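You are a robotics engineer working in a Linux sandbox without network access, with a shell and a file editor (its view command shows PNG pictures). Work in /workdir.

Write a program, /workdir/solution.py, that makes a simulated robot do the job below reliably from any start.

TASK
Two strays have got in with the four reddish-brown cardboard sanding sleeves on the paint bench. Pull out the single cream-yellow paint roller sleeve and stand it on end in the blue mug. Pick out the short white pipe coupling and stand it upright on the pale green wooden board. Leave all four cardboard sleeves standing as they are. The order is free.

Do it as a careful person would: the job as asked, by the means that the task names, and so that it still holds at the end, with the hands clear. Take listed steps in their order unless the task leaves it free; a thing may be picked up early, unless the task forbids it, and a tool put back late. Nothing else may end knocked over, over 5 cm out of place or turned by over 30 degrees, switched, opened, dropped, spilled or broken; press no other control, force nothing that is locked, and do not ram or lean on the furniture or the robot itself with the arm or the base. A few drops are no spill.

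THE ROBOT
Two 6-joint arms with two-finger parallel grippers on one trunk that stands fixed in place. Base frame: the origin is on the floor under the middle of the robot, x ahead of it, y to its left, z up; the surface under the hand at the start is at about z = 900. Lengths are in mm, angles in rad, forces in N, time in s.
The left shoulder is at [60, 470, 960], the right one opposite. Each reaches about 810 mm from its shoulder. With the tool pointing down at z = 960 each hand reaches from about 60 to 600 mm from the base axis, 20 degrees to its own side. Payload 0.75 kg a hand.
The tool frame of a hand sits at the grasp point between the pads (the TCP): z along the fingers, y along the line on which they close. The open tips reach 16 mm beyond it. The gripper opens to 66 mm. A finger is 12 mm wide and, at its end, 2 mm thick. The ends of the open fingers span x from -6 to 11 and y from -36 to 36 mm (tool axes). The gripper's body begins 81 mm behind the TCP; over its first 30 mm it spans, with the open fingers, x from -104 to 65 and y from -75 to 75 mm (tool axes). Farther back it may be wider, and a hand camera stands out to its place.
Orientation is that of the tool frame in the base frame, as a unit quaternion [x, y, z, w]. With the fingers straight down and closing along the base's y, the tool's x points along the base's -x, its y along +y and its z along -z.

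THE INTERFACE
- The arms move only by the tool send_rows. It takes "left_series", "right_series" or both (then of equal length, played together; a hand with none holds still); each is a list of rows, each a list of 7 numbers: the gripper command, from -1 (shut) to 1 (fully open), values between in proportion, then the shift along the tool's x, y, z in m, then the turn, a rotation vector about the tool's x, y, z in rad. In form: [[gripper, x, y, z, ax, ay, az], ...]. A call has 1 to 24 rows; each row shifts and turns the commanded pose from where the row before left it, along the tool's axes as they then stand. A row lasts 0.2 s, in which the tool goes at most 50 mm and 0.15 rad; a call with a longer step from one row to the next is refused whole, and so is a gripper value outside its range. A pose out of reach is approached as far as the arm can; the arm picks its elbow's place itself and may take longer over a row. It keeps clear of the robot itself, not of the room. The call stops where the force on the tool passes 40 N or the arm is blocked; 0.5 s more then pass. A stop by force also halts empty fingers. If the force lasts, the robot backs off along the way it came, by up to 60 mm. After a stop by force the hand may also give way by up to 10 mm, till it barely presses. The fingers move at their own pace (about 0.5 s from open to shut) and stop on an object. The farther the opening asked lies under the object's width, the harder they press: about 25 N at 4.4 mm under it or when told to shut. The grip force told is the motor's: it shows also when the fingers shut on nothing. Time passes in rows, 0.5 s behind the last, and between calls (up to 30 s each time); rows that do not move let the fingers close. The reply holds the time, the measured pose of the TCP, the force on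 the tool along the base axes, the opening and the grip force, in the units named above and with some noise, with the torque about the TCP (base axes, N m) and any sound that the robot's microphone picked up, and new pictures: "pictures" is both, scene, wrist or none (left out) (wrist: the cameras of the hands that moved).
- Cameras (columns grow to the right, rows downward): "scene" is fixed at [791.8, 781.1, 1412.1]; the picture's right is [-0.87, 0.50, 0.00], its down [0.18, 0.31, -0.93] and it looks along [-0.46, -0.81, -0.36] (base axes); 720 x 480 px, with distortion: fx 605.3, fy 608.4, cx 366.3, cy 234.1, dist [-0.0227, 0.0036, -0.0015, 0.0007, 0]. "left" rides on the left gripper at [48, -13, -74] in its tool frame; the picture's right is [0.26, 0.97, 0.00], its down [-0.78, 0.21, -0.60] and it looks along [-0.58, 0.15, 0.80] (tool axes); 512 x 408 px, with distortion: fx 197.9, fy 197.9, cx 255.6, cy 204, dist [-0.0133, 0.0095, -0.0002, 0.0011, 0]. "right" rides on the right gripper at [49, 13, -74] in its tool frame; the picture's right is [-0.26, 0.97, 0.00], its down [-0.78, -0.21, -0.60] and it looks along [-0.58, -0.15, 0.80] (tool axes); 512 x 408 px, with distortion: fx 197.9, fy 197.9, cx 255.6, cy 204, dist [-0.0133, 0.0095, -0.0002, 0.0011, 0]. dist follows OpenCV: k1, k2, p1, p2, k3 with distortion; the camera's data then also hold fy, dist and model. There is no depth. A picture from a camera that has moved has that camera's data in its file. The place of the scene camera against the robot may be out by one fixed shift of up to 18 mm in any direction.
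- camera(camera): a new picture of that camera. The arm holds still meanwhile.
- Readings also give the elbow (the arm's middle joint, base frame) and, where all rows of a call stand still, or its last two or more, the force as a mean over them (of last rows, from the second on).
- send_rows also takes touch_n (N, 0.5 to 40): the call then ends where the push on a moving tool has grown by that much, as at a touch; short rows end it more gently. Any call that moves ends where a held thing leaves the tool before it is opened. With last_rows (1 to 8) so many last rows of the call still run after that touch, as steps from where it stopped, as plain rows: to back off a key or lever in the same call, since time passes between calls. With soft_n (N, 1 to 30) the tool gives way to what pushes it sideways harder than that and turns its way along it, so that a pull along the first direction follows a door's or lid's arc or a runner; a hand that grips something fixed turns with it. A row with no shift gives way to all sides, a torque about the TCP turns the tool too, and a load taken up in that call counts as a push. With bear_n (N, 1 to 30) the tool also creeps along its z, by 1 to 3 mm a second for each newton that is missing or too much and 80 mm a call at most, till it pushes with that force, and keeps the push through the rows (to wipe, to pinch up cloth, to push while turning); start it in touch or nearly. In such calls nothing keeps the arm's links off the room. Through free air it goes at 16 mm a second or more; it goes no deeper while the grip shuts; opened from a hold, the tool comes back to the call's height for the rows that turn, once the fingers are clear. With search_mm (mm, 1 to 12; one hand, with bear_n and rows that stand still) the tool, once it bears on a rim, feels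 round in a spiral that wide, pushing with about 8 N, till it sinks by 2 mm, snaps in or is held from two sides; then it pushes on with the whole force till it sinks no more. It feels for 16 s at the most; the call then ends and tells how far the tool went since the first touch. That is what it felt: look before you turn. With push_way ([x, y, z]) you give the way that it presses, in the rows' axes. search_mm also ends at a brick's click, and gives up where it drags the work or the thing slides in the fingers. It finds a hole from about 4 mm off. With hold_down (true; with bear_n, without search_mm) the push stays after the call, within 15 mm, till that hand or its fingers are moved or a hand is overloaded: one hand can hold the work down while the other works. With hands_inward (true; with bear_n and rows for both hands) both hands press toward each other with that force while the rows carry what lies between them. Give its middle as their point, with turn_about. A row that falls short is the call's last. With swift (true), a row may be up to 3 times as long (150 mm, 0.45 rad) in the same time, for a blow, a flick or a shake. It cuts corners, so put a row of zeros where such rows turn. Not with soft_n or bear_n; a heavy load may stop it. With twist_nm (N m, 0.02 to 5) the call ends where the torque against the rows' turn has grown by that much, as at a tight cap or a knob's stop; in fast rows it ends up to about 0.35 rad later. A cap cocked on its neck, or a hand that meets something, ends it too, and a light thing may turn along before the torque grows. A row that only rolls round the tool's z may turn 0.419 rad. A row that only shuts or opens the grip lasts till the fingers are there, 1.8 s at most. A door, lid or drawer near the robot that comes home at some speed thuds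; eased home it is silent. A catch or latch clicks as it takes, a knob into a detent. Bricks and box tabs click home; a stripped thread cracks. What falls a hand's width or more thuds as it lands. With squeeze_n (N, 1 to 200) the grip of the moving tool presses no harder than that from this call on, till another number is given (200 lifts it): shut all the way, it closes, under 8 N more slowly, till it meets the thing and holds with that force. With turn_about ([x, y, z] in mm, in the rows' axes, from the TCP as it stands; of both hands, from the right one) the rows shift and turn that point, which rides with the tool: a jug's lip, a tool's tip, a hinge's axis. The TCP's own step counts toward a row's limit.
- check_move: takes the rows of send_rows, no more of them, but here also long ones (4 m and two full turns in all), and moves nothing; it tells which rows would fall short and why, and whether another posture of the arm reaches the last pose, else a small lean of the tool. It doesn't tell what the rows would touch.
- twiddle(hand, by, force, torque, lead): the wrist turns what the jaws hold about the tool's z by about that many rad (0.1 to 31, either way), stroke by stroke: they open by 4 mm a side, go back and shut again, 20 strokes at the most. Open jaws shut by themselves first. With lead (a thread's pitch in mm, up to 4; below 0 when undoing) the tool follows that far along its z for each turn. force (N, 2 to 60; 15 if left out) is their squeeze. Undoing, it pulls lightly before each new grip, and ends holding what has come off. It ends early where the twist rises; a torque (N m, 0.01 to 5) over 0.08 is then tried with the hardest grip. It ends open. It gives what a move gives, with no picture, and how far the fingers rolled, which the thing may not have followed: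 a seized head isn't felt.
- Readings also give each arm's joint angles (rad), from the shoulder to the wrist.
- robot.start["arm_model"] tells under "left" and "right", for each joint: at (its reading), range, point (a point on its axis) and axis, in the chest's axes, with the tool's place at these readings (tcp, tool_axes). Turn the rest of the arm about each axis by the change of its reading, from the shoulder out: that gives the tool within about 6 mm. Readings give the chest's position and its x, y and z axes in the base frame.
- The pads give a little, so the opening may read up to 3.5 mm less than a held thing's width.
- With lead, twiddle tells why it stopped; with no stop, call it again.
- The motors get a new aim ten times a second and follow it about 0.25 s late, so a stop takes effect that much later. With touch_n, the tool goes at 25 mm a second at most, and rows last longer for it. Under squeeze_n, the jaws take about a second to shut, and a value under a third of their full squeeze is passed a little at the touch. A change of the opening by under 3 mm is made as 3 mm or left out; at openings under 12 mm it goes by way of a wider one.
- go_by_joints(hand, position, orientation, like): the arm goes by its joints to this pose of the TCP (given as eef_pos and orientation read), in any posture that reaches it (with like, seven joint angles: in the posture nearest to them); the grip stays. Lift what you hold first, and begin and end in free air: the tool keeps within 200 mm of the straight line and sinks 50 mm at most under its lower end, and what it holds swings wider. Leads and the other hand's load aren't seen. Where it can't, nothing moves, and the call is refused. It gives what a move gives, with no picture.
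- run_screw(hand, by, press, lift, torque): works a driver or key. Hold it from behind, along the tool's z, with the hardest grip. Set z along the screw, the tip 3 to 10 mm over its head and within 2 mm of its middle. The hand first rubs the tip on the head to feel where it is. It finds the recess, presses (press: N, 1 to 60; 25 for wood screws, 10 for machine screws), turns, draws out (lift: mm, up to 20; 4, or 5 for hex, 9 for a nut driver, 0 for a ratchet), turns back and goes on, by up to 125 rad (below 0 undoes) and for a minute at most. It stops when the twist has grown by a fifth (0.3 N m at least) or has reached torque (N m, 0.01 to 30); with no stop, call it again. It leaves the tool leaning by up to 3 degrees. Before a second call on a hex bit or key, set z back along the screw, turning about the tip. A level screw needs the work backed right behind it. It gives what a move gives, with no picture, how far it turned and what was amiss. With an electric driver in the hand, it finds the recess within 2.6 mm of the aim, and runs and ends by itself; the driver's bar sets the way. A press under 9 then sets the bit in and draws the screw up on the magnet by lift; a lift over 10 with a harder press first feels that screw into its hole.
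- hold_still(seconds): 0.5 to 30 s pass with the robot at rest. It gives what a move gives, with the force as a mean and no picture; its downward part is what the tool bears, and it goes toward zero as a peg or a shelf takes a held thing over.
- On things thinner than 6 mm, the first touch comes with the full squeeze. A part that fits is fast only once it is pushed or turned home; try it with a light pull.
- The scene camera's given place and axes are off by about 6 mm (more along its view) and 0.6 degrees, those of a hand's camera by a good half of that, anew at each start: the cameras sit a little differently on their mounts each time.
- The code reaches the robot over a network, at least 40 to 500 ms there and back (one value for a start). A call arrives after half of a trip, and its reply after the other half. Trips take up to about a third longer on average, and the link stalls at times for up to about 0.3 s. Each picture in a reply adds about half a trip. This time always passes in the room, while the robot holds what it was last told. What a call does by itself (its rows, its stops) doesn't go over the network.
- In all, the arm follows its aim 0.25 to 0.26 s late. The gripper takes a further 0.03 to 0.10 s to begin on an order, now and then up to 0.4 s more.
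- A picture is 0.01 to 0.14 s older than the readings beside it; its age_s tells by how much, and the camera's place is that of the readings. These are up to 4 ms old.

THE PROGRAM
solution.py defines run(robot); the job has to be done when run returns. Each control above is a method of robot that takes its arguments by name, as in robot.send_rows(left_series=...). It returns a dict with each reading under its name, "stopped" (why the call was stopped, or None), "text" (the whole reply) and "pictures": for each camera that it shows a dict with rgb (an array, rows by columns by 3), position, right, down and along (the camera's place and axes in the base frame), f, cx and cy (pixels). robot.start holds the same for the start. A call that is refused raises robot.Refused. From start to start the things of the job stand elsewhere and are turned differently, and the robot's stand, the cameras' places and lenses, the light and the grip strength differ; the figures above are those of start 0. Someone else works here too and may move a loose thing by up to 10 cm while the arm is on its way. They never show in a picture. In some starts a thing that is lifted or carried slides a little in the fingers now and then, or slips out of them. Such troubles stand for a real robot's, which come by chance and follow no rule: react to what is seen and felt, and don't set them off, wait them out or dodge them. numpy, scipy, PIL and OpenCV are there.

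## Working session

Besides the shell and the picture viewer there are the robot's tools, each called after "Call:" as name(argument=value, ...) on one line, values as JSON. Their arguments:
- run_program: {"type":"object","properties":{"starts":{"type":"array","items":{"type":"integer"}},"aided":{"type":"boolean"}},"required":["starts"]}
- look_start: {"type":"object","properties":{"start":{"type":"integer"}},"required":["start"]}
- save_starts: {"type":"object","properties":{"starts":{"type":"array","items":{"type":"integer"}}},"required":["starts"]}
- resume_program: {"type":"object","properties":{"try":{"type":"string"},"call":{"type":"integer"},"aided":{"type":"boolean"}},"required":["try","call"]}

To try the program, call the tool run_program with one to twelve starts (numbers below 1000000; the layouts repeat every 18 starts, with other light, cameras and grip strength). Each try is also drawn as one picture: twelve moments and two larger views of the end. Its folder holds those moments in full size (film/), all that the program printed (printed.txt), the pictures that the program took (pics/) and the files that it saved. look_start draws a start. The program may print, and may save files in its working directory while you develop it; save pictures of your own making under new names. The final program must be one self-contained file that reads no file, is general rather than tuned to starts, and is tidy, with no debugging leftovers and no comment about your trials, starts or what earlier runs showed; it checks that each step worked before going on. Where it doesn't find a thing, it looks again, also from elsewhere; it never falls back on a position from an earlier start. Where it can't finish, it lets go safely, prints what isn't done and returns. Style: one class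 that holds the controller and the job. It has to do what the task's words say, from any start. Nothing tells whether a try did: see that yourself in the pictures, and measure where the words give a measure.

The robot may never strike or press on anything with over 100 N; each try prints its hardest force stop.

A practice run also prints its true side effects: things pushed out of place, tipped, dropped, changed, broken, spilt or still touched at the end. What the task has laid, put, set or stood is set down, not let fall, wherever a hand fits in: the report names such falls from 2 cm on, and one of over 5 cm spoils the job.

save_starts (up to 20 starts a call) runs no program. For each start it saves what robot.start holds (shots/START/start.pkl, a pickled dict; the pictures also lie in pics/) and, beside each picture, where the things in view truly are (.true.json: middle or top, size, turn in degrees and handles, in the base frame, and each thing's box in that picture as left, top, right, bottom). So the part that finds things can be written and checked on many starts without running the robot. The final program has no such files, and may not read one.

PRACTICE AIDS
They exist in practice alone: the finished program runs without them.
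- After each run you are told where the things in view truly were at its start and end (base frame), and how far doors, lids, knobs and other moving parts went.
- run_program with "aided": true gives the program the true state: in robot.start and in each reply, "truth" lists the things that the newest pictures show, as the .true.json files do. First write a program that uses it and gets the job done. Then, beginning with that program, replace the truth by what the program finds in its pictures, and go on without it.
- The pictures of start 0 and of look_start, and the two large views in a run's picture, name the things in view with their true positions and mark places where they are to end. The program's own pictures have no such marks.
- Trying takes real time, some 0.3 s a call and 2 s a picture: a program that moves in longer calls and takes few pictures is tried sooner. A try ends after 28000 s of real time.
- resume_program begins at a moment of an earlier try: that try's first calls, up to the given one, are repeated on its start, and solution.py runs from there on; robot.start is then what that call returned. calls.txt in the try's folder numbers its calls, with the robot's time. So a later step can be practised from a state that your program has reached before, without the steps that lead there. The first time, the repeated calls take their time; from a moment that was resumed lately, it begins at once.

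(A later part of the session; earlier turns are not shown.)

```bash
cd /workdir && sed -n 1,420p main.py
```

```text
"""Stand the paint roller sleeve in the blue mug and the pipe coupling on the green board.

The outlines of the things and of the robot's own fingers are fitted to every picture. One Kalman
filter turns these fits into the poses of the things and into the errors of the cameras and of the
arms' readings. Lengths are in mm, angles in rad; a pose is a point p with a rotation matrix R.
"""
from types import SimpleNamespace

import cv2
import numpy as np
from scipy.spatial.transform import Rotation

# The things. Tubes are given by outer radius, radius of the opening and height.
BENCH = 900.
TUBES = {'mug': (39., 38.2, 95.), 'roller': (28., 13.2, 100.),
         'coupling': (26., 21., 45.), 'sleeve': (28., 25.5, 100.)}
BOARD_HALF = np.array([120., 80., 9.])
MUG_FLOOR, MUG_HANDLE = 7., (77., 86.)
GOES_TO = {'roller': 'mug', 'coupling': 'board'}
GRIP_DEPTH = {'roller': 11., 'coupling': 18.}

# The arms: waist, shoulder, elbow, forearm roll, wrist pitch and wrist roll.
SIDES = {'left': 1, 'right': -1}
SHOULDER = {hand: np.array([60., 470. * side, 960.]) for hand, side in SIDES.items()}
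UPPER_ARM, FOREARM, HAND = 305.9, 300., 199.8
LOWEST = np.array([-1.9, -1.3, .42, -1.4, -1.7, -2.9])
HIGHEST = np.array([1.9, 1.3, 2.7, 1.4, 2.1, 2.9])
PLAY = np.array([3, 28, 10, 5, 7, 2]) / 1000      # what friction swallows when a joint turns back
PINCH = np.array([3., 0., 9.])                    # where the pads meet a tube, in tool axes
OPEN = 66.

# Standard deviations of the filter's blocks of six numbers.
ARM_TWIST = [.02, .005, .005, .04, .02, .05]      # joint errors that only turn the tool
ARM_OFFSET = [.004] * 6                           # joint errors that also shift it
ARM_DRIFT = [1.5] * 3 + [.004] * 3                # the rest, which changes with the posture
HAND_CAMERA = [3.5] * 3 + [.006] * 3
SCENE_CAMERA = [12.] * 3 + [.012] * 3
IN_FINGERS = [2., 1., 2., .025, .06, .025]
NEAR_A_GUESS = [4.] * 3 + [.05] * 3

NO_EDGE, SILHOUETTE, BORE, CREASE, LIP = range(5)
UP = np.array([0., 0., 1.])


# ---------------------------------------------------------------------------------- geometry

def dot(a, b):
    return np.einsum('...i,...i->...', a, b)


def norm(v):
    return np.sqrt(dot(v, v))


def unit(v):
    return v / np.maximum(norm(v), 1e-9)[..., None]


def turned(R, v):
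    return np.einsum('...ij,...j->...i', R, v)


def rot(vector):
    return Rotation.from_rotvec(vector).as_matrix()


def rotvec(R):
    return Rotation.from_matrix(R).as_rotvec()


def about(axis, angle):
    """Rotation about the x, y or z axis (0, 1 or 2)."""
    return rot(np.multiply.outer(angle, np.eye(3)[axis]))


def leaning(heading, lean):
    """The tool pointing down, tipped by lean toward the heading."""
    return about(2, heading) @ about(1, np.pi - lean)


def levered(J, lever):
    """The Jacobian J (shift over turn) of a body, for a point that lies lever away on it."""
    return np.vstack([J[:3] + np.cross(J[3:], lever, axis=0), J[3:]])


def variances(deviations):
    return np.diag(np.square(deviations))


def cylinder_gap(points, p, R, radius, height):
    """Distance of points from a solid cylinder, below zero inside it."""
    local = (points - p) @ R
    out = np.hypot(local[..., 0], local[..., 1]) - radius
    over = abs(local[..., 2]) - height / 2
    return np.where((out > 0) & (over > 0), np.hypot(out, over), np.maximum(out, over))


def cylinder_hides(eye, points, p, R, radius, height):
    """Whether the lines from the eye to the points pass through a solid cylinder."""
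    start, way = (eye - p) @ R, (points - eye) @ R
    a, b = dot(way[..., :2], way[..., :2]) + 1e-9, way[..., :2] @ start[:2]
    root = np.sqrt(np.maximum(b * b - a * (start[:2] @ start[:2] - radius ** 2), 0))
    ends = [(z - start[2]) / (way[..., 2] + 1e-9) for z in (-height / 2, height / 2)]
    enter = np.maximum((-b - root) / a, np.minimum(*ends))
    leave = np.minimum((-b + root) / a, np.maximum(*ends))
    return np.maximum(enter, 0) < np.minimum(leave, 1)


# ---------------------------------------------------------------------------------- the arm's shape

def forward(hand, q):
    """The tool's pose at the joint angles q, and the joints' places and axes."""
    p, R = SHOULDER[hand] + 0 * q[..., :3], np.eye(3)
    places, axes = [], []
    for angle, axis, link in zip(q.T, (2, 1, 1, 2, 1, 2), (0, UPPER_ARM, FOREARM, 0, HAND, 0)):
        R = R @ about(axis, angle)
        places.append(p)
        axes.append(R[..., axis])
        p = p + link * R[..., 2]
    return p, R, np.stack(places, -2), np.stack(axes, -2)


def inverse(hand, p, R):
    """The joint angles for a pose of the tool, elbow up; out of reach, the elbow is straight."""
    wrist = p - HAND * R[..., 2] - SHOULDER[hand]
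    x, y, z = wrist.T
    waist = np.arctan2(y, x)
    cosine = (dot(wrist, wrist) - UPPER_ARM ** 2 - FOREARM ** 2) / (2 * UPPER_ARM * FOREARM)
    elbow = np.arccos(np.clip(cosine, -1, 1))
    shoulder = (np.arctan2(np.hypot(x, y), z)
                - np.arctan2(FOREARM * np.sin(elbow), UPPER_ARM + FOREARM * np.cos(elbow)))
    W = (about(2, waist) @ about(1, shoulder + elbow)).swapaxes(-1, -2) @ R
    sign = np.where(W[..., 0, 2] < 0, -1, 1)
    return np.stack([waist, shoulder, elbow, np.arctan2(sign * W[..., 1, 2], sign * W[..., 0, 2]),
                     sign * np.arccos(np.clip(W[..., 2, 2], -1, 1)),
                     np.arctan2(sign * W[..., 2, 1], -sign * W[..., 2, 0])], -1)


def reading_error(hand, q):
    """How an arm's twist, offset and drift shift and turn the tool from where it is read."""
    p, _, places, axes = forward(hand, q)
    J = np.zeros(q.shape[:-1] + (6, 18))
    J[..., 3:, :6] = J[..., 3:, 6:12] = axes.swapaxes(-1, -2)
    J[..., :3, 6:12] = np.cross(axes, p[..., None, :] - places).swapaxes(-1, -2)
    J[..., 12:] = np.eye(6)
    return J


def strain(q):
    """How awkward postures are; infinite beyond the joints' limits or with a straight wrist."""
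    allowed = np.all((q > LOWEST) & (q < HIGHEST), -1) & (abs(q[..., 4]) > .2)
    cost = 6 * np.maximum(.9 - q[..., 2], 0) ** 2 + .4 * q[..., 3] ** 2 + .2 * q[..., 5] ** 2
    return np.where(allowed, cost, np.inf)


def subdivided(hand, stations, pace):
    """Postures through the stations, in steps of at most pace mm and pace / 300 rad."""
    path = [stations[0]]
    for a, b in zip(stations, stations[1:]):
        p, R = forward(hand, np.linspace(a, b, 9))[:2]
        turns = norm(rotvec(R[1:] @ R[:-1].swapaxes(1, 2)))
        longest = max(norm(np.diff(p, axis=0)).max(), 300 * turns.max())
        path.extend(np.linspace(a, b, int(8 * longest / pace) + 2)[1:])


def finger_points(width):
    """Points on the edges of the two fingers, in tool axes."""
    sections = np.array([[16.3, -1.5, 8.3, 0, 2.7], [-20, -15, 15.5, 4, 18.5],
                         [-35, -20, 19, 5, 25], [-52, -27, 33, 7, 32], [-80, -27, 30, 7, 32]])
    levels = np.array([16.3, 7, -2, -11, -20, -35, -52, -66, -80])
    back, front, inner, outer = (np.interp(-levels, -sections[:, 0], s) for s in sections.T[1:])
    finger = np.vstack([np.c_[x, y + width / 2, levels]
                        for x in (back, front) for y in (inner, outer)])
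    return np.array([finger, finger * [1, -1, 1]])


def hand_points(width):
    """Points on the fingers, the gripper's body, the camera, the bracket and the wrist."""
    boxes = [(-35, 35, 75, -111, -81), (40, 62, 30, -100, -76), (45, 76, 30, -135, -100),
             (-104, -45, 30, -111, -95), (-135, -60, 30, -175, -108), (-38, 38, 38, -230, -140)]
    points = [np.mgrid[x0:x1:3j, -y:y:(2 + y // 20) * 1j, z0:z1:2j].reshape(3, -1).T
              for x0, x1, y, z0, z1 in boxes]
    return np.vstack([*finger_points(width), *points])


def tube_points(kind):
    radius, _, height = TUBES[kind]
    ring = about(2, np.arange(12) * np.pi / 6)[..., 0] * radius
    return np.vstack([ring + z * height * UP for z in (-.5, 0, .5)])


# ---------------------------------------------------------------------------------- outlines
# For m poses, each gives points (m, n, 3), the edge's direction and the way out at each, and its sort.

def tube_outline(kind, p, R, eye):
    radius, opening, height = TUBES[kind]
    to_eye = eye - p
    axis = R[..., 2]
    if kind != 'mug':
        axis = axis * np.where(dot(axis, to_eye) < 0, -1, 1)[:, None]
    along = dot(axis, to_eye)[:, None]
    across = to_eye - along * axis
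    toward, distance = unit(across)[:, None], norm(across)[:, None]
    axis = axis[:, None]
    graze = np.arccos(np.minimum(radius / (distance + 1e-9), 1))
    near = graze * np.linspace(-.93, .93, 14)
    far = np.pi + (np.pi - graze) * np.linspace(-.93, .93, 16)
    circle = 0 * graze + np.linspace(0, 2 * np.pi, {'mug': 44, 'sleeve': 11}.get(kind, 22), endpoint=False)
    top, face, flank = height / 2, along > height / 2, (distance > radius + 2) * SILHOUETTE
    levels = np.linspace(4 - top, top - 4, int(height / 8))
    taper = (levels / top - .5) * (kind == 'mug')
    pieces = [(sign * graze + 0 * levels, radius + taper, levels, flank) for sign in (1, -1)]
    if kind == 'mug':
        pieces += [(near, radius - 3, -top, flank), (circle, opening, top, face * LIP)]
    else:
        pieces += [(near, radius, -top, flank), (far, radius, top, face * SILHOUETTE),
                   (near, radius, top, np.where(face, CREASE * (kind != 'sleeve'), SILHOUETTE) * flank),
                   (circle, opening, top, face * BORE)]
    angle, r, z, sort = (np.hstack(part) for part in zip(*(np.broadcast_arrays(*x) for x in pieces)))
    out = np.cos(angle)[..., None] * toward + np.sin(angle)[..., None] * np.cross(axis, toward)
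    straight = np.arange(angle.shape[1])[:, None] < 2 * len(levels)
    points = p[:, None] + r[..., None] * out + z[..., None] * axis
    return points, np.where(straight, axis, np.cross(axis, out)), out, sort


def board_outline(p, R, eye):
    out = np.repeat([[1., 0, 0], [0, 1, 0], [-1, 0, 0], [0, -1, 0]], 14, 0)
    way = np.cross(UP, out)
    rim = (out + way * np.tile(np.linspace(-.9, .9, 14), 4)[:, None]) * BOARD_HALF
    rim, way, out = (v @ R.swapaxes(1, 2) for v in (rim, way, out))
    points = rim + p[:, None]
    level = np.where(dot(out, eye - points) > 0, -1, 1) * BOARD_HALF[2]
    return points + level[..., None] * R[:, None, :, 2], way, out, np.full(level.shape, SILHOUETTE)


def finger_outline(p, R, width):
    edges = [((8.6, 3.4, 14.2), (12.6, 12.2, -5.6), (1, 0, .3), 10),
             ((5.5, .1, 16.3), (.8, .1, 16.3), (0, 0, 1), 4),
             ((-2.8, .5, 12.6), (-13.5, 3.5, -16.4), (-1, 0, .3), 10)]
    parts = np.hstack([[np.linspace(a, b, n) + [0, width / 2, 0], [unit(np.subtract(b, a))] * n, [out] * n]
                       for a, b, out, n in edges])
    points, way, out = (v @ R.swapaxes(1, 2) for v in np.hstack([parts, parts * [1, -1, 1]]))
    return points + p[:, None], way, out, np.full(points.shape[:2], SILHOUETTE)


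# ---------------------------------------------------------------------------------- pictures

def project(view, points):
    local = (points - view.eye) @ view.axes
    depth = np.maximum(local[..., 2], 5.)
    x, y = local[..., 0] / depth, local[..., 1] / depth
    k1, k2, p1, p2, k3 = view.dist
    r2 = np.minimum(x * x + y * y, 4)
    scale = 1 + r2 * (k1 + r2 * (k2 + r2 * k3))
    return view.mid + view.focal * np.stack([x * scale + 2 * p1 * x * y + p2 * (r2 + 2 * x * x),
                                             y * scale + 2 * p2 * x * y + p1 * (r2 + 2 * y * y)], -1)


def framed(view, pixels):
    return np.all((pixels > 4) & (pixels < view.size - 5), -1)


def sample(image, pixels):
    flat = pixels.reshape(-1, 2).astype(np.float32)
    rows = np.pad(flat, ((0, 1024 - len(flat) % 1024), (0, 0))).reshape(-1, 1024, 2)
    values = cv2.remap(image, rows, None, cv2.INTER_LINEAR, borderMode=cv2.BORDER_REPLICATE)
    return values.reshape(-1, *image.shape[2:])[:len(flat)].reshape(pixels.shape[:-1] + image.shape[2:])


def edge_pixels(view, points, way, out):
    """The pixels of edge points and the outward normals there."""
    pixels = project(view, points)
    normal = unit((project(view, points + .5 * way) - pixels)[..., ::-1] * [1, -1])
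    return pixels, normal * np.sign(dot(normal, project(view, points + .5 * out) - pixels))[..., None]


def pixels_per_mm(view, points):
    return view.focal[0] / np.maximum((points - view.eye) @ view.axes[:, 2], 20)


def band(x, low, high, soft):
    return np.clip(np.minimum(x - low, high - x) / soft + .5, 0, 1)


def colour_maps(rgb, bare):
    """For each kind of thing, how much the pixels look like it, judged against those of the bare bench."""
    r, g, b = cv2.split(np.log(cv2.GaussianBlur(rgb, (0, 0), 1.1) + 4))
    colours = np.dstack([r - g, b - g, g])
    wood, bench = sample(colours, bare), np.float32([.06, -.145, 5.05])
    for window in (.1, .07, .05, .04, .04):
        weight = np.exp(-.5 * np.sum(((wood - bench) / [window, window, .4]) ** 2, 1))
        bench = np.float32((weight @ wood + 2 * bench) / (weight.sum() + 2))
    red, blue, light = cv2.split(colours - bench)
    return {'sleeve': band(red, .25, 1.5, .1) * band(blue, -.4, .25, .1),
            'mug': band(red, -2, -.12, .08) * band(blue, .36, 2, .1),
            'roller': band(red, -.15, -.04, .03) * band(red + blue, -.17, .03, .04) * band(light, -.7, 2, .2),
            'coupling': band(red, -.17, -.03, .03) * band(blue, .09, .3, .05) * band(light, -.6, 2, .2),
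            'board': band(red, -.45, -.125, .04) * band(blue, -.3, .12, .04) * band(light, -1.3, 2, .2),
            'fingers': band(light, -9, -.5, .3)}


def nearest_edges(view, kind, pixels, normal, sort, reach):
    """How far along its normal the best edge of the right sort lies from each pixel, if there is one."""
    steps = np.arange(-reach - 3., reach + 3.5)
    line = pixels[:, None] + steps[:, None] * normal[:, None]
    sideways = normal[:, None, ::-1] * [1, -1]
    tone = sum(sample(view.tone, line + k * sideways) for k in (-1.3, 0, 1.3)) / 3
    slope = (tone[:, 2:] - tone[:, :-2]) / 2
    like = sample(view.like[kind], line)
    inside, middle, outside = like[:, :-4], like[:, 2:-2], like[:, 4:]
    sort = sort[:, None]
    strength = np.select([sort == SILHOUETTE, sort == BORE], [norm(slope), slope[..., 0]], -slope[..., 0])
    trust = np.select([sort == SILHOUETTE, sort == BORE, sort == CREASE],
                      [np.clip(inside - .7 * outside, 0, 1), .2 + .8 * np.maximum(middle, outside),
                       .2 + .8 * inside], 1)
    height = strength[:, 1:-1]
    peak = (height >= strength[:, :-2]) & (height > strength[:, 2:])
    score = peak * np.sqrt(np.maximum(height, 0)) * trust * np.exp(-.5 * (steps[2:-2] / (reach + .5)) ** 2)
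    each, best = np.arange(len(score)), score.argmax(1)
    before, at, after = (strength[each, best + k] for k in range(3))
    offset = steps[2:-2][best] + .5 * (before - after) / np.minimum(before - 2 * at + after, -1e-6)
    found = (score[each, best] > .7) & (at > 2.5)
    return offset * found, found


# ---------------------------------------------------------------------------------- the job

class Job:
    def __init__(self, robot):
        self.robot = robot
        self.x, self.P = np.zeros(0), np.zeros((0, 0))
        self.looks = 0
        self.draws = np.random.default_rng(0).normal(size=(700, 6)) * np.linspace(0, 1, 700)[:, None] ** .1
        self.mounts = {'scene': self.add_block(SCENE_CAMERA)}
        self.arms = {}
        for hand in SIDES:
            self.mounts[hand] = self.add_block(HAND_CAMERA)
            errors = self.add_block(ARM_TWIST + ARM_OFFSET + ARM_DRIFT)
            self.arms[hand] = SimpleNamespace(errors=errors, q=None, side=np.ones(6), opening=OPEN,
                                              load=None, taken_at=None, parked=False)
        self.things = [SimpleNamespace(kind=kind, block=self.add_block([1.] * 6), p=None, R=None, hand=None,
                                       known=False, may_lie=False, seen=0)
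                       for kind in ['mug', 'roller', 'board', 'coupling'] + ['sleeve'] * 4]
        self.named = {thing.kind: thing for thing in self.things}
        self.read(robot.start)
        for arm in self.arms.values():
            arm.aim = arm.q

    # ------------------------------------------------------------------ the filter

    def add_block(self, deviations):
        block = slice(len(self.x), len(self.x) + len(deviations))
        self.x, self.P = np.pad(self.x, (0, len(deviations))), np.pad(self.P, (0, len(deviations)))
        self.P[block, block] = variances(deviations)
        return block

    def read(self, reply):
        """Take over the arms' readings; an arm's drift is forgotten as it moves on."""
        for hand, arm in self.arms.items():
            arm.p = np.array(reply[hand + '_eef_pos'])
            arm.R = Rotation.from_quat(reply[hand + '_orientation']).as_matrix()
            arm.width = reply[hand + '_width']
            q = inverse(hand, arm.p, arm.R)
            kept = 1 if arm.q is None else np.exp(-max(norm(q - arm.q) - .003, 0) / 1.2)
            drift = slice(arm.errors.stop - 6, arm.errors.stop)
            self.x[drift] *= kept
            self.P[drift] *= kept
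            self.P[:, drift] *= kept
            self.P[drift, drift] += (1 - kept ** 2) * variances(ARM_DRIFT)
            arm.q = q

    def tool(self, hand):
        """The true pose of a tool (of the base, for anything but a hand) and its Jacobian."""
        J = np.zeros((6, len(self.x)))
        if hand not in SIDES:
            return np.zeros(3), np.eye(3), J
        arm = self.arms[hand]
        J[:, arm.errors] = reading_error(hand, arm.q)
        error = J @ self.x
        return arm.p + error[:3], rot(error[3:]) @ arm.R, J

    def attached(self, hand, block, p, R):
        """The true pose and Jacobian of what rides at about p, R on a hand or on the base."""
        origin, axes, J = self.tool(hand)
        lever = axes @ (p + self.x[block][:3])
        J = levered(J, lever)
        J[:, block] = np.kron(np.eye(2), axes)
        return origin + lever, axes @ rot(self.x[block][3:]) @ R, J

    def frame(self, thing):
        if thing.kind == 'fingers':
            return self.tool(thing.hand)
        return self.attached(thing.hand, thing.block, thing.p, thing.R)

    def pose(self, thing):
        return self.frame(thing)[:2]

    def grip(self, thing):
        """A held thing's pose in the tool frame."""
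        error = self.x[thing.block]
        return thing.p + error[:3], rot(error[3:]) @ thing.R

    def put(self, thing, p, R, hand=None, within=200.):
        """Begin a thing's estimate afresh at a pose: in a hand, or at rest within about so many mm."""
        thing.hand, thing.known = hand, True
        self.x[thing.block] = self.P[thing.block] = self.P[:, thing.block] = 0
        if hand:
            origin, axes, _ = self.tool(hand)
            thing.p, thing.R = (p - origin) @ axes, axes.T @ R
            self.loosen(thing, 1.5)
            return
        thing.p, thing.R = p, R
        if abs(R[2, 2]) < .9:
            rest = [4., .08, .08, .3]
        elif thing.kind == 'roller' and p[2] > BENCH + 52:
            rest = [2., .04, .04, .003]
        else:
            rest = [.4, .003, .003, .3 if thing.kind == 'board' else .003]
        self.P[thing.block, thing.block] = variances([within, within] + rest)
```

```bash
cd /workdir && sed -n 420,760p main.py
```

```text
        self.P[thing.block, thing.block] = variances([within, within] + rest)

    def loosen(self, thing, scale):
        """Allow for a held thing's sliding and swinging about the pads."""
        L = levered(np.eye(6), self.grip(thing)[0] - PINCH)
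        self.P[thing.block, thing.block] += scale ** 2 * L @ variances(IN_FINGERS) @ L.T

    def relative(self, view, thing):
        """A thing's pose, and the Jacobian and covariance of that pose as the camera sees it."""
        p, R, J = self.frame(thing)
        J = J - levered(view.J, p - view.eye)
        unmodelled = variances([.25 + .001 * norm(p - view.eye)] * 3 + [.003] * 3)
        return p, R, J, J @ self.P @ J.T + unmodelled

    def absorb(self, view, thing, fit):
        """Update the filter with a fitted outline, unless that contradicts it."""
        p, R, J, spread = self.relative(view, thing)
        miss = np.r_[fit.p - p, rotvec(fit.R @ R.T)] + np.linalg.solve(fit.H + 1e-3 * np.eye(6), fit.rest)
        weight = np.linalg.solve(np.eye(6) + fit.H @ spread, fit.H)
        fit.surprise = miss @ weight @ miss
        if fit.surprise > 40:
            return False
        gain = self.P @ J.T @ weight
        self.x = self.x + gain @ miss
        self.P = self.P - gain @ J @ self.P
        self.P = (self.P + self.P.T) / 2
        thing.seen = self.looks
        return True

    # ------------------------------------------------------------------ seeing

    def make_view(self, camera, picture):
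        rgb = picture['rgb'].astype(np.float32)
        eye = np.array(picture['position'])
        axes = rot(rotvec(np.array([picture[k] for k in ('right', 'down', 'along')]).T))
        if camera in SIDES:
            arm = self.arms[camera]
            eye, axes = (eye - arm.p) @ arm.R, arm.R.T @ axes
        view = SimpleNamespace(camera=camera, mount=(eye, axes), size=np.array(rgb.shape[1::-1]),
                               focal=np.array([picture['f'], picture.get('fy', picture['f'])]),
                               mid=np.array([picture['cx'], picture['cy']]),
                               dist=picture.get('dist', [0] * 5))
        self.place_view(view)
        bench = np.mgrid[350:850:10, -450:400:10, BENCH:BENCH + 1].reshape(3, -1).T
        pixels = project(view, bench)
        bare = self.visible(view, bench, pixels) & (self.floor(bench[:, :2]) == BENCH)
        view.like = colour_maps(rgb, pixels[bare])
        view.tone = cv2.cvtColor(cv2.GaussianBlur(rgb, (0, 0), .6), cv2.COLOR_RGB2YCrCb)
        view.tone[..., 1:] *= 2.5
        return view

    def place_view(self, view, ignoring=()):
        """Bring the camera's pose up to date, and with it all that may stand in its way."""
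        view.eye, view.axes, view.J = self.attached(view.camera, self.mounts[view.camera], *view.mount)
        view.blockers = [(*self.pose(thing), TUBES[thing.kind][0] + 1.5, TUBES[thing.kind][2] + 3)
                         for thing in self.things
                         if thing.known and thing.kind in TUBES and not any(thing is t for t in ignoring)]
        view.fingers = np.zeros(view.size[::-1], np.uint8)
        if view.camera in SIDES:
            p, R, _ = self.tool(view.camera)
            for finger in finger_points(self.arms[view.camera].width):
                hull = cv2.convexHull(project(view, p + finger @ R.T).round().astype(np.int32))
                cv2.fillConvexPoly(view.fingers, hull, 1)
            view.fingers = cv2.dilate(view.fingers, np.ones((7, 7), np.uint8))

    def visible(self, view, points, pixels, hand=None):
        """Which points, riding on a hand or on none, show in the picture."""
        clear = framed(view, pixels) & ((points - view.eye) @ view.axes[:, 2] > 20)
        if view.camera in SIDES and hand != view.camera:
            p, R, _ = self.tool(view.camera)
            between = abs((points - p) @ R[:, 1]) < self.arms[view.camera].width / 2
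            clear &= between | (sample(view.fingers, pixels) == 0)
        for blocker in view.blockers:
            clear &= ~cylinder_hides(view.eye, points, *blocker)
        return clear

    def outline(self, view, thing, p, R):
        """Points, pixels, normals and sorts of a thing's edges at the poses p, R."""
        if thing.kind == 'fingers':
            points, way, out, sort = finger_outline(p, R, self.arms[thing.hand].width)
        elif thing.kind == 'board':
            points, way, out, sort = board_outline(p, R, view.eye)
        else:
            points, way, out, sort = tube_outline(thing.kind, p, R, view.eye)
        return points, *edge_pixels(view, points, way, out), sort

    def likeness(self, view, thing, p, R, keep):
        """How well the colours bear out a thing at each of the poses; only the best few are judged fully."""
        points, pixels, normal, sort = self.outline(view, thing, p, R)
        depth = 8 if thing.kind == 'board' else 2.5
        step = np.maximum(2.2, depth * pixels_per_mm(view, points))[..., None] * normal
        inside, outside = (sample(view.like[thing.kind], pixels + k * step) for k in (-1, 1))
        gain = np.select([sort == SILHOUETTE, sort == LIP], [inside - outside - .3 * (1 - inside), outside - inside])
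        best = np.argsort(-(np.maximum(gain, 0) * framed(view, pixels)).sum(1))[:keep]
        score = np.full(len(p), -1.)
        score[best] = (gain[best] * self.visible(view, points[best], pixels[best], thing.hand)).sum(1) / 50
        return score

    def match(self, view, thing, p, R, spread):
        """Fit a thing's outline to the picture, from a pose that is known to within a covariance."""
        root, best = np.linalg.cholesky(spread), np.zeros(6)
        for draws in (1.5 * self.draws, .4 * self.draws[::4]):
            tries = best + draws
            moves = tries @ root.T
            score = self.likeness(view, thing, p + moves[:, :3], rot(moves[:, 3:]) @ R, 120)
            best = tries[np.argmax(score - .003 * dot(tries, tries))]
        move, prior = root @ best, np.linalg.inv(spread)
        zoom = pixels_per_mm(view, p)
        for width in (2., 2., 1.5, 1., 1., 1.):
            fit = SimpleNamespace(p=p + move[:3], R=rot(move[3:]) @ R, quality=0, share=0)
            points, pixels, normal, sort = (x[0] for x in self.outline(view, thing, fit.p[None], fit.R[None]))
            edges = np.count_nonzero(sort)
            shown = self.visible(view, points, pixels, thing.hand) & (sort != NO_EDGE)
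            if shown.sum() < 12:
                return fit
            points, pixels, normal, sort = points[shown], pixels[shown], normal[shown], sort[shown]
            offset, found = nearest_edges(view, thing.kind, pixels, normal, sort, round(width * (2 + .5 * zoom + (thing.kind == 'board'))))
            local = (points - view.eye) @ view.axes
            pull = normal * view.focal / local[:, 2:]
            pull = np.c_[pull, -dot(pull, local[:, :2]) / local[:, 2]] @ view.axes.T
            J = np.c_[pull, np.cross(points - fit.p, pull)]
            noise = (.7 + .15 * zoom) * (1.6 if thing.kind in ('board', 'sleeve') else 1)
            weight = found / (noise ** 2 + (offset * 1.3 / width) ** 2)
            fit.H, fit.rest = J.T @ (J * weight[:, None]), J.T @ (weight * offset)
            move = move + np.linalg.solve(fit.H + prior, fit.rest - prior @ move)
        hit = found & (abs(offset) < 1.1 + .4 * zoom)
        blends = (sort == SILHOUETTE) & (sample(view.like[thing.kind], pixels + 3 * normal) > .5)
        judged = hit | ~blends | (thing.kind == 'board')
        fit.quality, fit.share = hit.sum() / max(judged.sum(), 1), hit.sum() / edges
        return fit

    def track(self, view, thing):
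        """Look for a thing where it is believed to be."""
        self.place_view(view, [thing])
        p, R, _, spread = self.relative(view, thing)
        points, pixels = self.outline(view, thing, p[None], R[None])[:2]
        if self.visible(view, points, pixels, thing.hand).sum() < 12:
            return False
        fit = self.match(view, thing, p, R, spread)
        return fit.quality > .65 and fit.share > .2 and self.absorb(view, thing, fit)

    def floor(self, places):
        """The height of what would carry a thing at these places (x, y)."""
        level = np.full(len(places), BENCH)
        mug, board = self.named['mug'], self.named['board']
        if board.known:
            p, R = self.pose(board)
            level[np.all(abs((places - p[:2]) @ R[:2, :2]) < BOARD_HALF[:2], 1)] += 2 * BOARD_HALF[2]
        if mug.known:
            level[norm(places - self.pose(mug)[0][:2]) < 14] += MUG_FLOOR
        return level

    def guesses(self, thing):
        """Poses to which a thing may have slid in the fingers, or in which it may have come to rest."""
        if thing.hand:
            origin, axes, _ = self.tool(thing.hand)
            p, R = self.grip(thing)
            x, z, swing = np.mgrid[-18:19:3, -18:25:3, -.8:.81:.08].reshape(3, -1)
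            turn = about(1, swing)
            return origin + (PINCH + turn @ (p - PINCH) + np.c_[x, 0 * x, z]) @ axes.T, axes @ turn @ R
        step = 12 if thing.kind == 'board' else 5
        places = np.mgrid[230:960:step, -620:620:step].reshape(2, -1).T
        if thing.known and thing.kind != 'sleeve':
            places = places[norm(places - self.pose(thing)[0][:2]) < (260 if thing.may_lie else 135)]
        level = self.floor(places) if thing.kind in GOES_TO else np.full(len(places), BENCH)
        headings = about(2, np.arange(18) * np.pi / 18)
        if thing.kind == 'board':
            stances = [(BOARD_HALF[2], R) for R in headings]
        else:
            radius, _, height = TUBES[thing.kind]
            stances = [(height / 2, np.eye(3))]
            stances += [(radius, R @ about(1, np.pi / 2)) for R in headings if thing.may_lie]
        return (np.vstack([np.c_[places, level + rise] for rise, _ in stances]),
                np.repeat([R for _, R in stances], len(places), 0))

    def find(self, view, kind):
        """Search the picture for a thing of this kind that wasn't seen where it was believed to be."""
        missing = [t for t in self.things if t.kind == kind and t.seen < self.looks]
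        if not missing:
            return False
        thing = missing[0]
        self.place_view(view, missing)
        p, R = self.guesses(thing)
        front = p + unit((view.eye - p) * [1, 1, 0]) * TUBES.get(kind, [0])[0]
        pixels = project(view, front)
        likely = sample(cv2.blur(view.like[kind], (9, 9)), pixels) > (.8 if kind == 'board' else .25)
        likely = (likely & framed(view, pixels)) | bool(thing.hand)
        for other in self.things:
            if other.kind == kind and other.seen == self.looks:
                likely &= norm(p - self.pose(other)[0]) > 50
        p, R = p[likely], R[likely]
        score = np.hstack([[]] + [self.likeness(view, thing, p[k:k + 3000], R[k:k + 3000], 400)
                                  for k in range(0, len(p), 3000)])
        for _ in range(3):
            if not np.any(score > .15):
                break
            best = score.argmax()
            ray, spread = p[best] - view.eye, variances(NEAR_A_GUESS)
            rise = levered(view.J, ray)[2]
            spread[:3, :3] += np.outer(ray, ray) * (rise @ self.P @ rise) / (ray[2] ** 2 + 100 ** 2)
            fit = self.match(view, thing, p[best], R[best], spread)
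            if fit.quality > .72 and fit.share > .4:
                thing = min(missing, key=lambda t: norm(self.pose(t)[0] - p[best]) if t.known else 50)
                before = self.x.copy(), self.P.copy(), dict(vars(thing))
                self.put(thing, p[best], R[best], thing.hand)
                if self.absorb(view, thing, fit):
                    return True
                self.x, self.P = before[:2]
                vars(thing).update(before[2])
            score[(norm(p - p[best]) < 15) & (abs(R[:, :, 2] @ R[best, :, 2]) > .97)] = -1
        return False

    def digest(self, pictures):
        """Fit all things to the pictures; search for those that none of them shows in their place."""
        views = [self.make_view(camera, pictures[camera]) for camera in (*SIDES, 'scene') if camera in pictures]
        for view in views:
            if view.camera in SIDES and not self.arms[view.camera].load:
                self.track(view, SimpleNamespace(kind='fingers', hand=view.camera))
            for thing in self.things:
                if thing.known:
                    self.track(view, thing)
        for view in views:
            while any([self.find(view, kind) for kind in self.named]):
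                pass

    def look(self, hand, *wanted, scene=False):
        """Look with a hand's camera, then with the others till the wanted things show; tell if they do."""
        self.looks += 1
        if self.arms[hand].load:
            self.loosen(self.arms[hand].load, .5)
        self.digest(self.send(hand, [], 'both' if scene else 'wrist')['pictures'])
        for camera in ['scene'] * (not scene) + [other for other in SIDES if other != hand]:
            if any(thing.seen < self.looks for thing in wanted):
                self.digest(self.robot.camera(camera=camera)['pictures'])
        return all(thing.seen == self.looks for thing in wanted)

    def first_look(self):
        pictures = self.robot.start['pictures']
        for camera in ['scene'] + sorted(SIDES, key=lambda hand: abs(self.arms[hand].p[1])):
            self.looks += 1
            self.digest({camera: pictures[camera]})

    # ------------------------------------------------------------------ moving

    def joints(self, hand, p, R):
        """The joint readings at which the tool truly has the pose p, R."""
        error = reading_error(hand, inverse(hand, p, R)) @ self.x[self.arms[hand].errors]
        return inverse(hand, p - error[..., :3], rot(-error[..., 3:]) @ R)

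    def within_reach(self, hand, p, R):
        """The point p, drawn in toward the shoulder as far as the tool needs to get there."""
        for _ in range(100):
            if self.joints(hand, p, R)[2] > LOWEST[2]:
                break
            p = p - 3 * unit((p - HAND * R[:, 2] - SHOULDER[hand]) * [1, 1, 0])
        return p

    def send(self, hand, aims, pictures='none'):
        """Command a series of postures and a rest; raise if the arm is stopped or loses its load."""
        arm = self.arms[hand]
        path = subdivided(hand, [arm.aim, *aims], 40)
        p, R = forward(hand, np.vstack([path, path[-1]]))[:2]
        back = R[:-1].swapaxes(1, 2)
        rows = np.c_[np.full(len(back), 2 * arm.opening / OPEN - 1),
                     turned(back, np.diff(p, axis=0)) / 1000, rotvec(back @ R[1:])].round(7)
        for first in range(0, len(rows), 24):
            reply = self.robot.send_rows(**{hand + '_series': rows[first:first + 24].tolist()}, pictures=pictures)
            self.read(reply)
            arm.aim = arm.q if reply['stopped'] else path[min(first + 24, len(path) - 1)]
            load = arm.load
            if load and arm.width < 2 * TUBES[load.kind][0] - 14:
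                self.lose(hand)
                raise RuntimeError(f'the {load.kind} is not in the fingers')
            if reply['stopped']:
                raise RuntimeError(f'the {hand} arm was stopped: {reply["stopped"]}')
        return reply

    def follow(self, hand, stations, pace):
        """Go through the postures, leading each joint by as much as its friction holds it back."""
        arm = self.arms[hand]
        lead, farthest, aims = arm.aim - arm.q, arm.q, []
        for q in subdivided(hand, [arm.q, *stations], pace)[1:]:
            turns_back = (farthest - q) * arm.side > .002
            arm.side = np.where(turns_back, -arm.side, arm.side)
            lead = lead + turns_back * arm.side * PLAY
            farthest = np.where((q - farthest) * arm.side > 0, q, farthest)
            aims.append(q + lead)
        arm.parked = False
        self.send(hand, aims)

    def glide(self, hand, p, R, within=1.5):
        """Go straight to a pose, and correct the tool's place till it is within so many mm of it."""
        for _ in range(5):
            here, axes, _ = self.tool(hand)
            shares = np.linspace(0, 1, int(norm(p - here) / 25) + 2)[1:, None]
            self.follow(hand, self.joints(hand, here + shares * (p - here),
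                                          rot(shares * rotvec(R @ axes.T)) @ axes), 14)
            here, axes, _ = self.tool(hand)
            if norm((p - here) * [1, 1, .7]) < within and norm(rotvec(R @ axes.T)) < within / 100:
                break

    def clearance(self, points, ignoring):
        """For each set of points, its least distance from the bench and from the things on it."""
        gap = points[..., 2] - BENCH
        for thing in self.things:
            if not thing.known or thing.hand or any(thing is t for t in ignoring):
                continue
            p, R = self.pose(thing)
            if thing.kind == 'board':
                gap = np.minimum(gap, norm(np.maximum(abs((points - p) @ R) - BOARD_HALF, 0)))
                continue
            gap = np.minimum(gap, cylinder_gap(points, p, R, *TUBES[thing.kind][::2]))
            if thing.kind == 'mug':     # its handle may point any way
                gap = np.minimum(gap, np.maximum(cylinder_gap(points, p - 4 * UP, R, *MUG_HANDLE), 7))
        return gap.min(-1)

    def travel(self, hand, p, R):
        """Go to a pose: up, across at the lowest level that is clear of everything, and down."""
        arm = self.arms[hand]
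        shape = hand_points(arm.width)
        if arm.load:
            centre, axes = self.grip(arm.load)
            shape = np.vstack([shape, centre + tube_points(arm.load.kind) @ axes.T])
        ends = [self.tool(hand)[:2], (p, R)]
        for level in max(ends[0][0][2], p[2]) + np.arange(0, 240, 12):
            tops = [self.within_reach(hand, np.r_[end[:2], level], axes) for end, axes in ends]
            across = [self.joints(hand, top, axes) for top, (_, axes) in zip(tops, ends)]
            path = subdivided(hand, across, 15)
            places, turns = forward(hand, path)[:2]
            error = reading_error(hand, path) @ self.x[arm.errors]
            points = (places + error[:, :3])[:, None] + shape @ (rot(error[:, 3:]) @ turns).swapaxes(1, 2)
            high = arm.load or points[..., 2].min() > BENCH + 115 or norm(tops[1] - tops[0]) < 60
            if high and self.clearance(points, []).min() > 12:
                break
        if level > ends[0][0][2] + 10:
            self.glide(hand, tops[0], ends[0][1], within=8)
        self.follow(hand, across[1:], 20 if arm.load else 30)
        self.glide(hand, p, R, within=4)

    def park(self, hand):
        """Take a hand out of the way, with its camera turned to the work."""
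```

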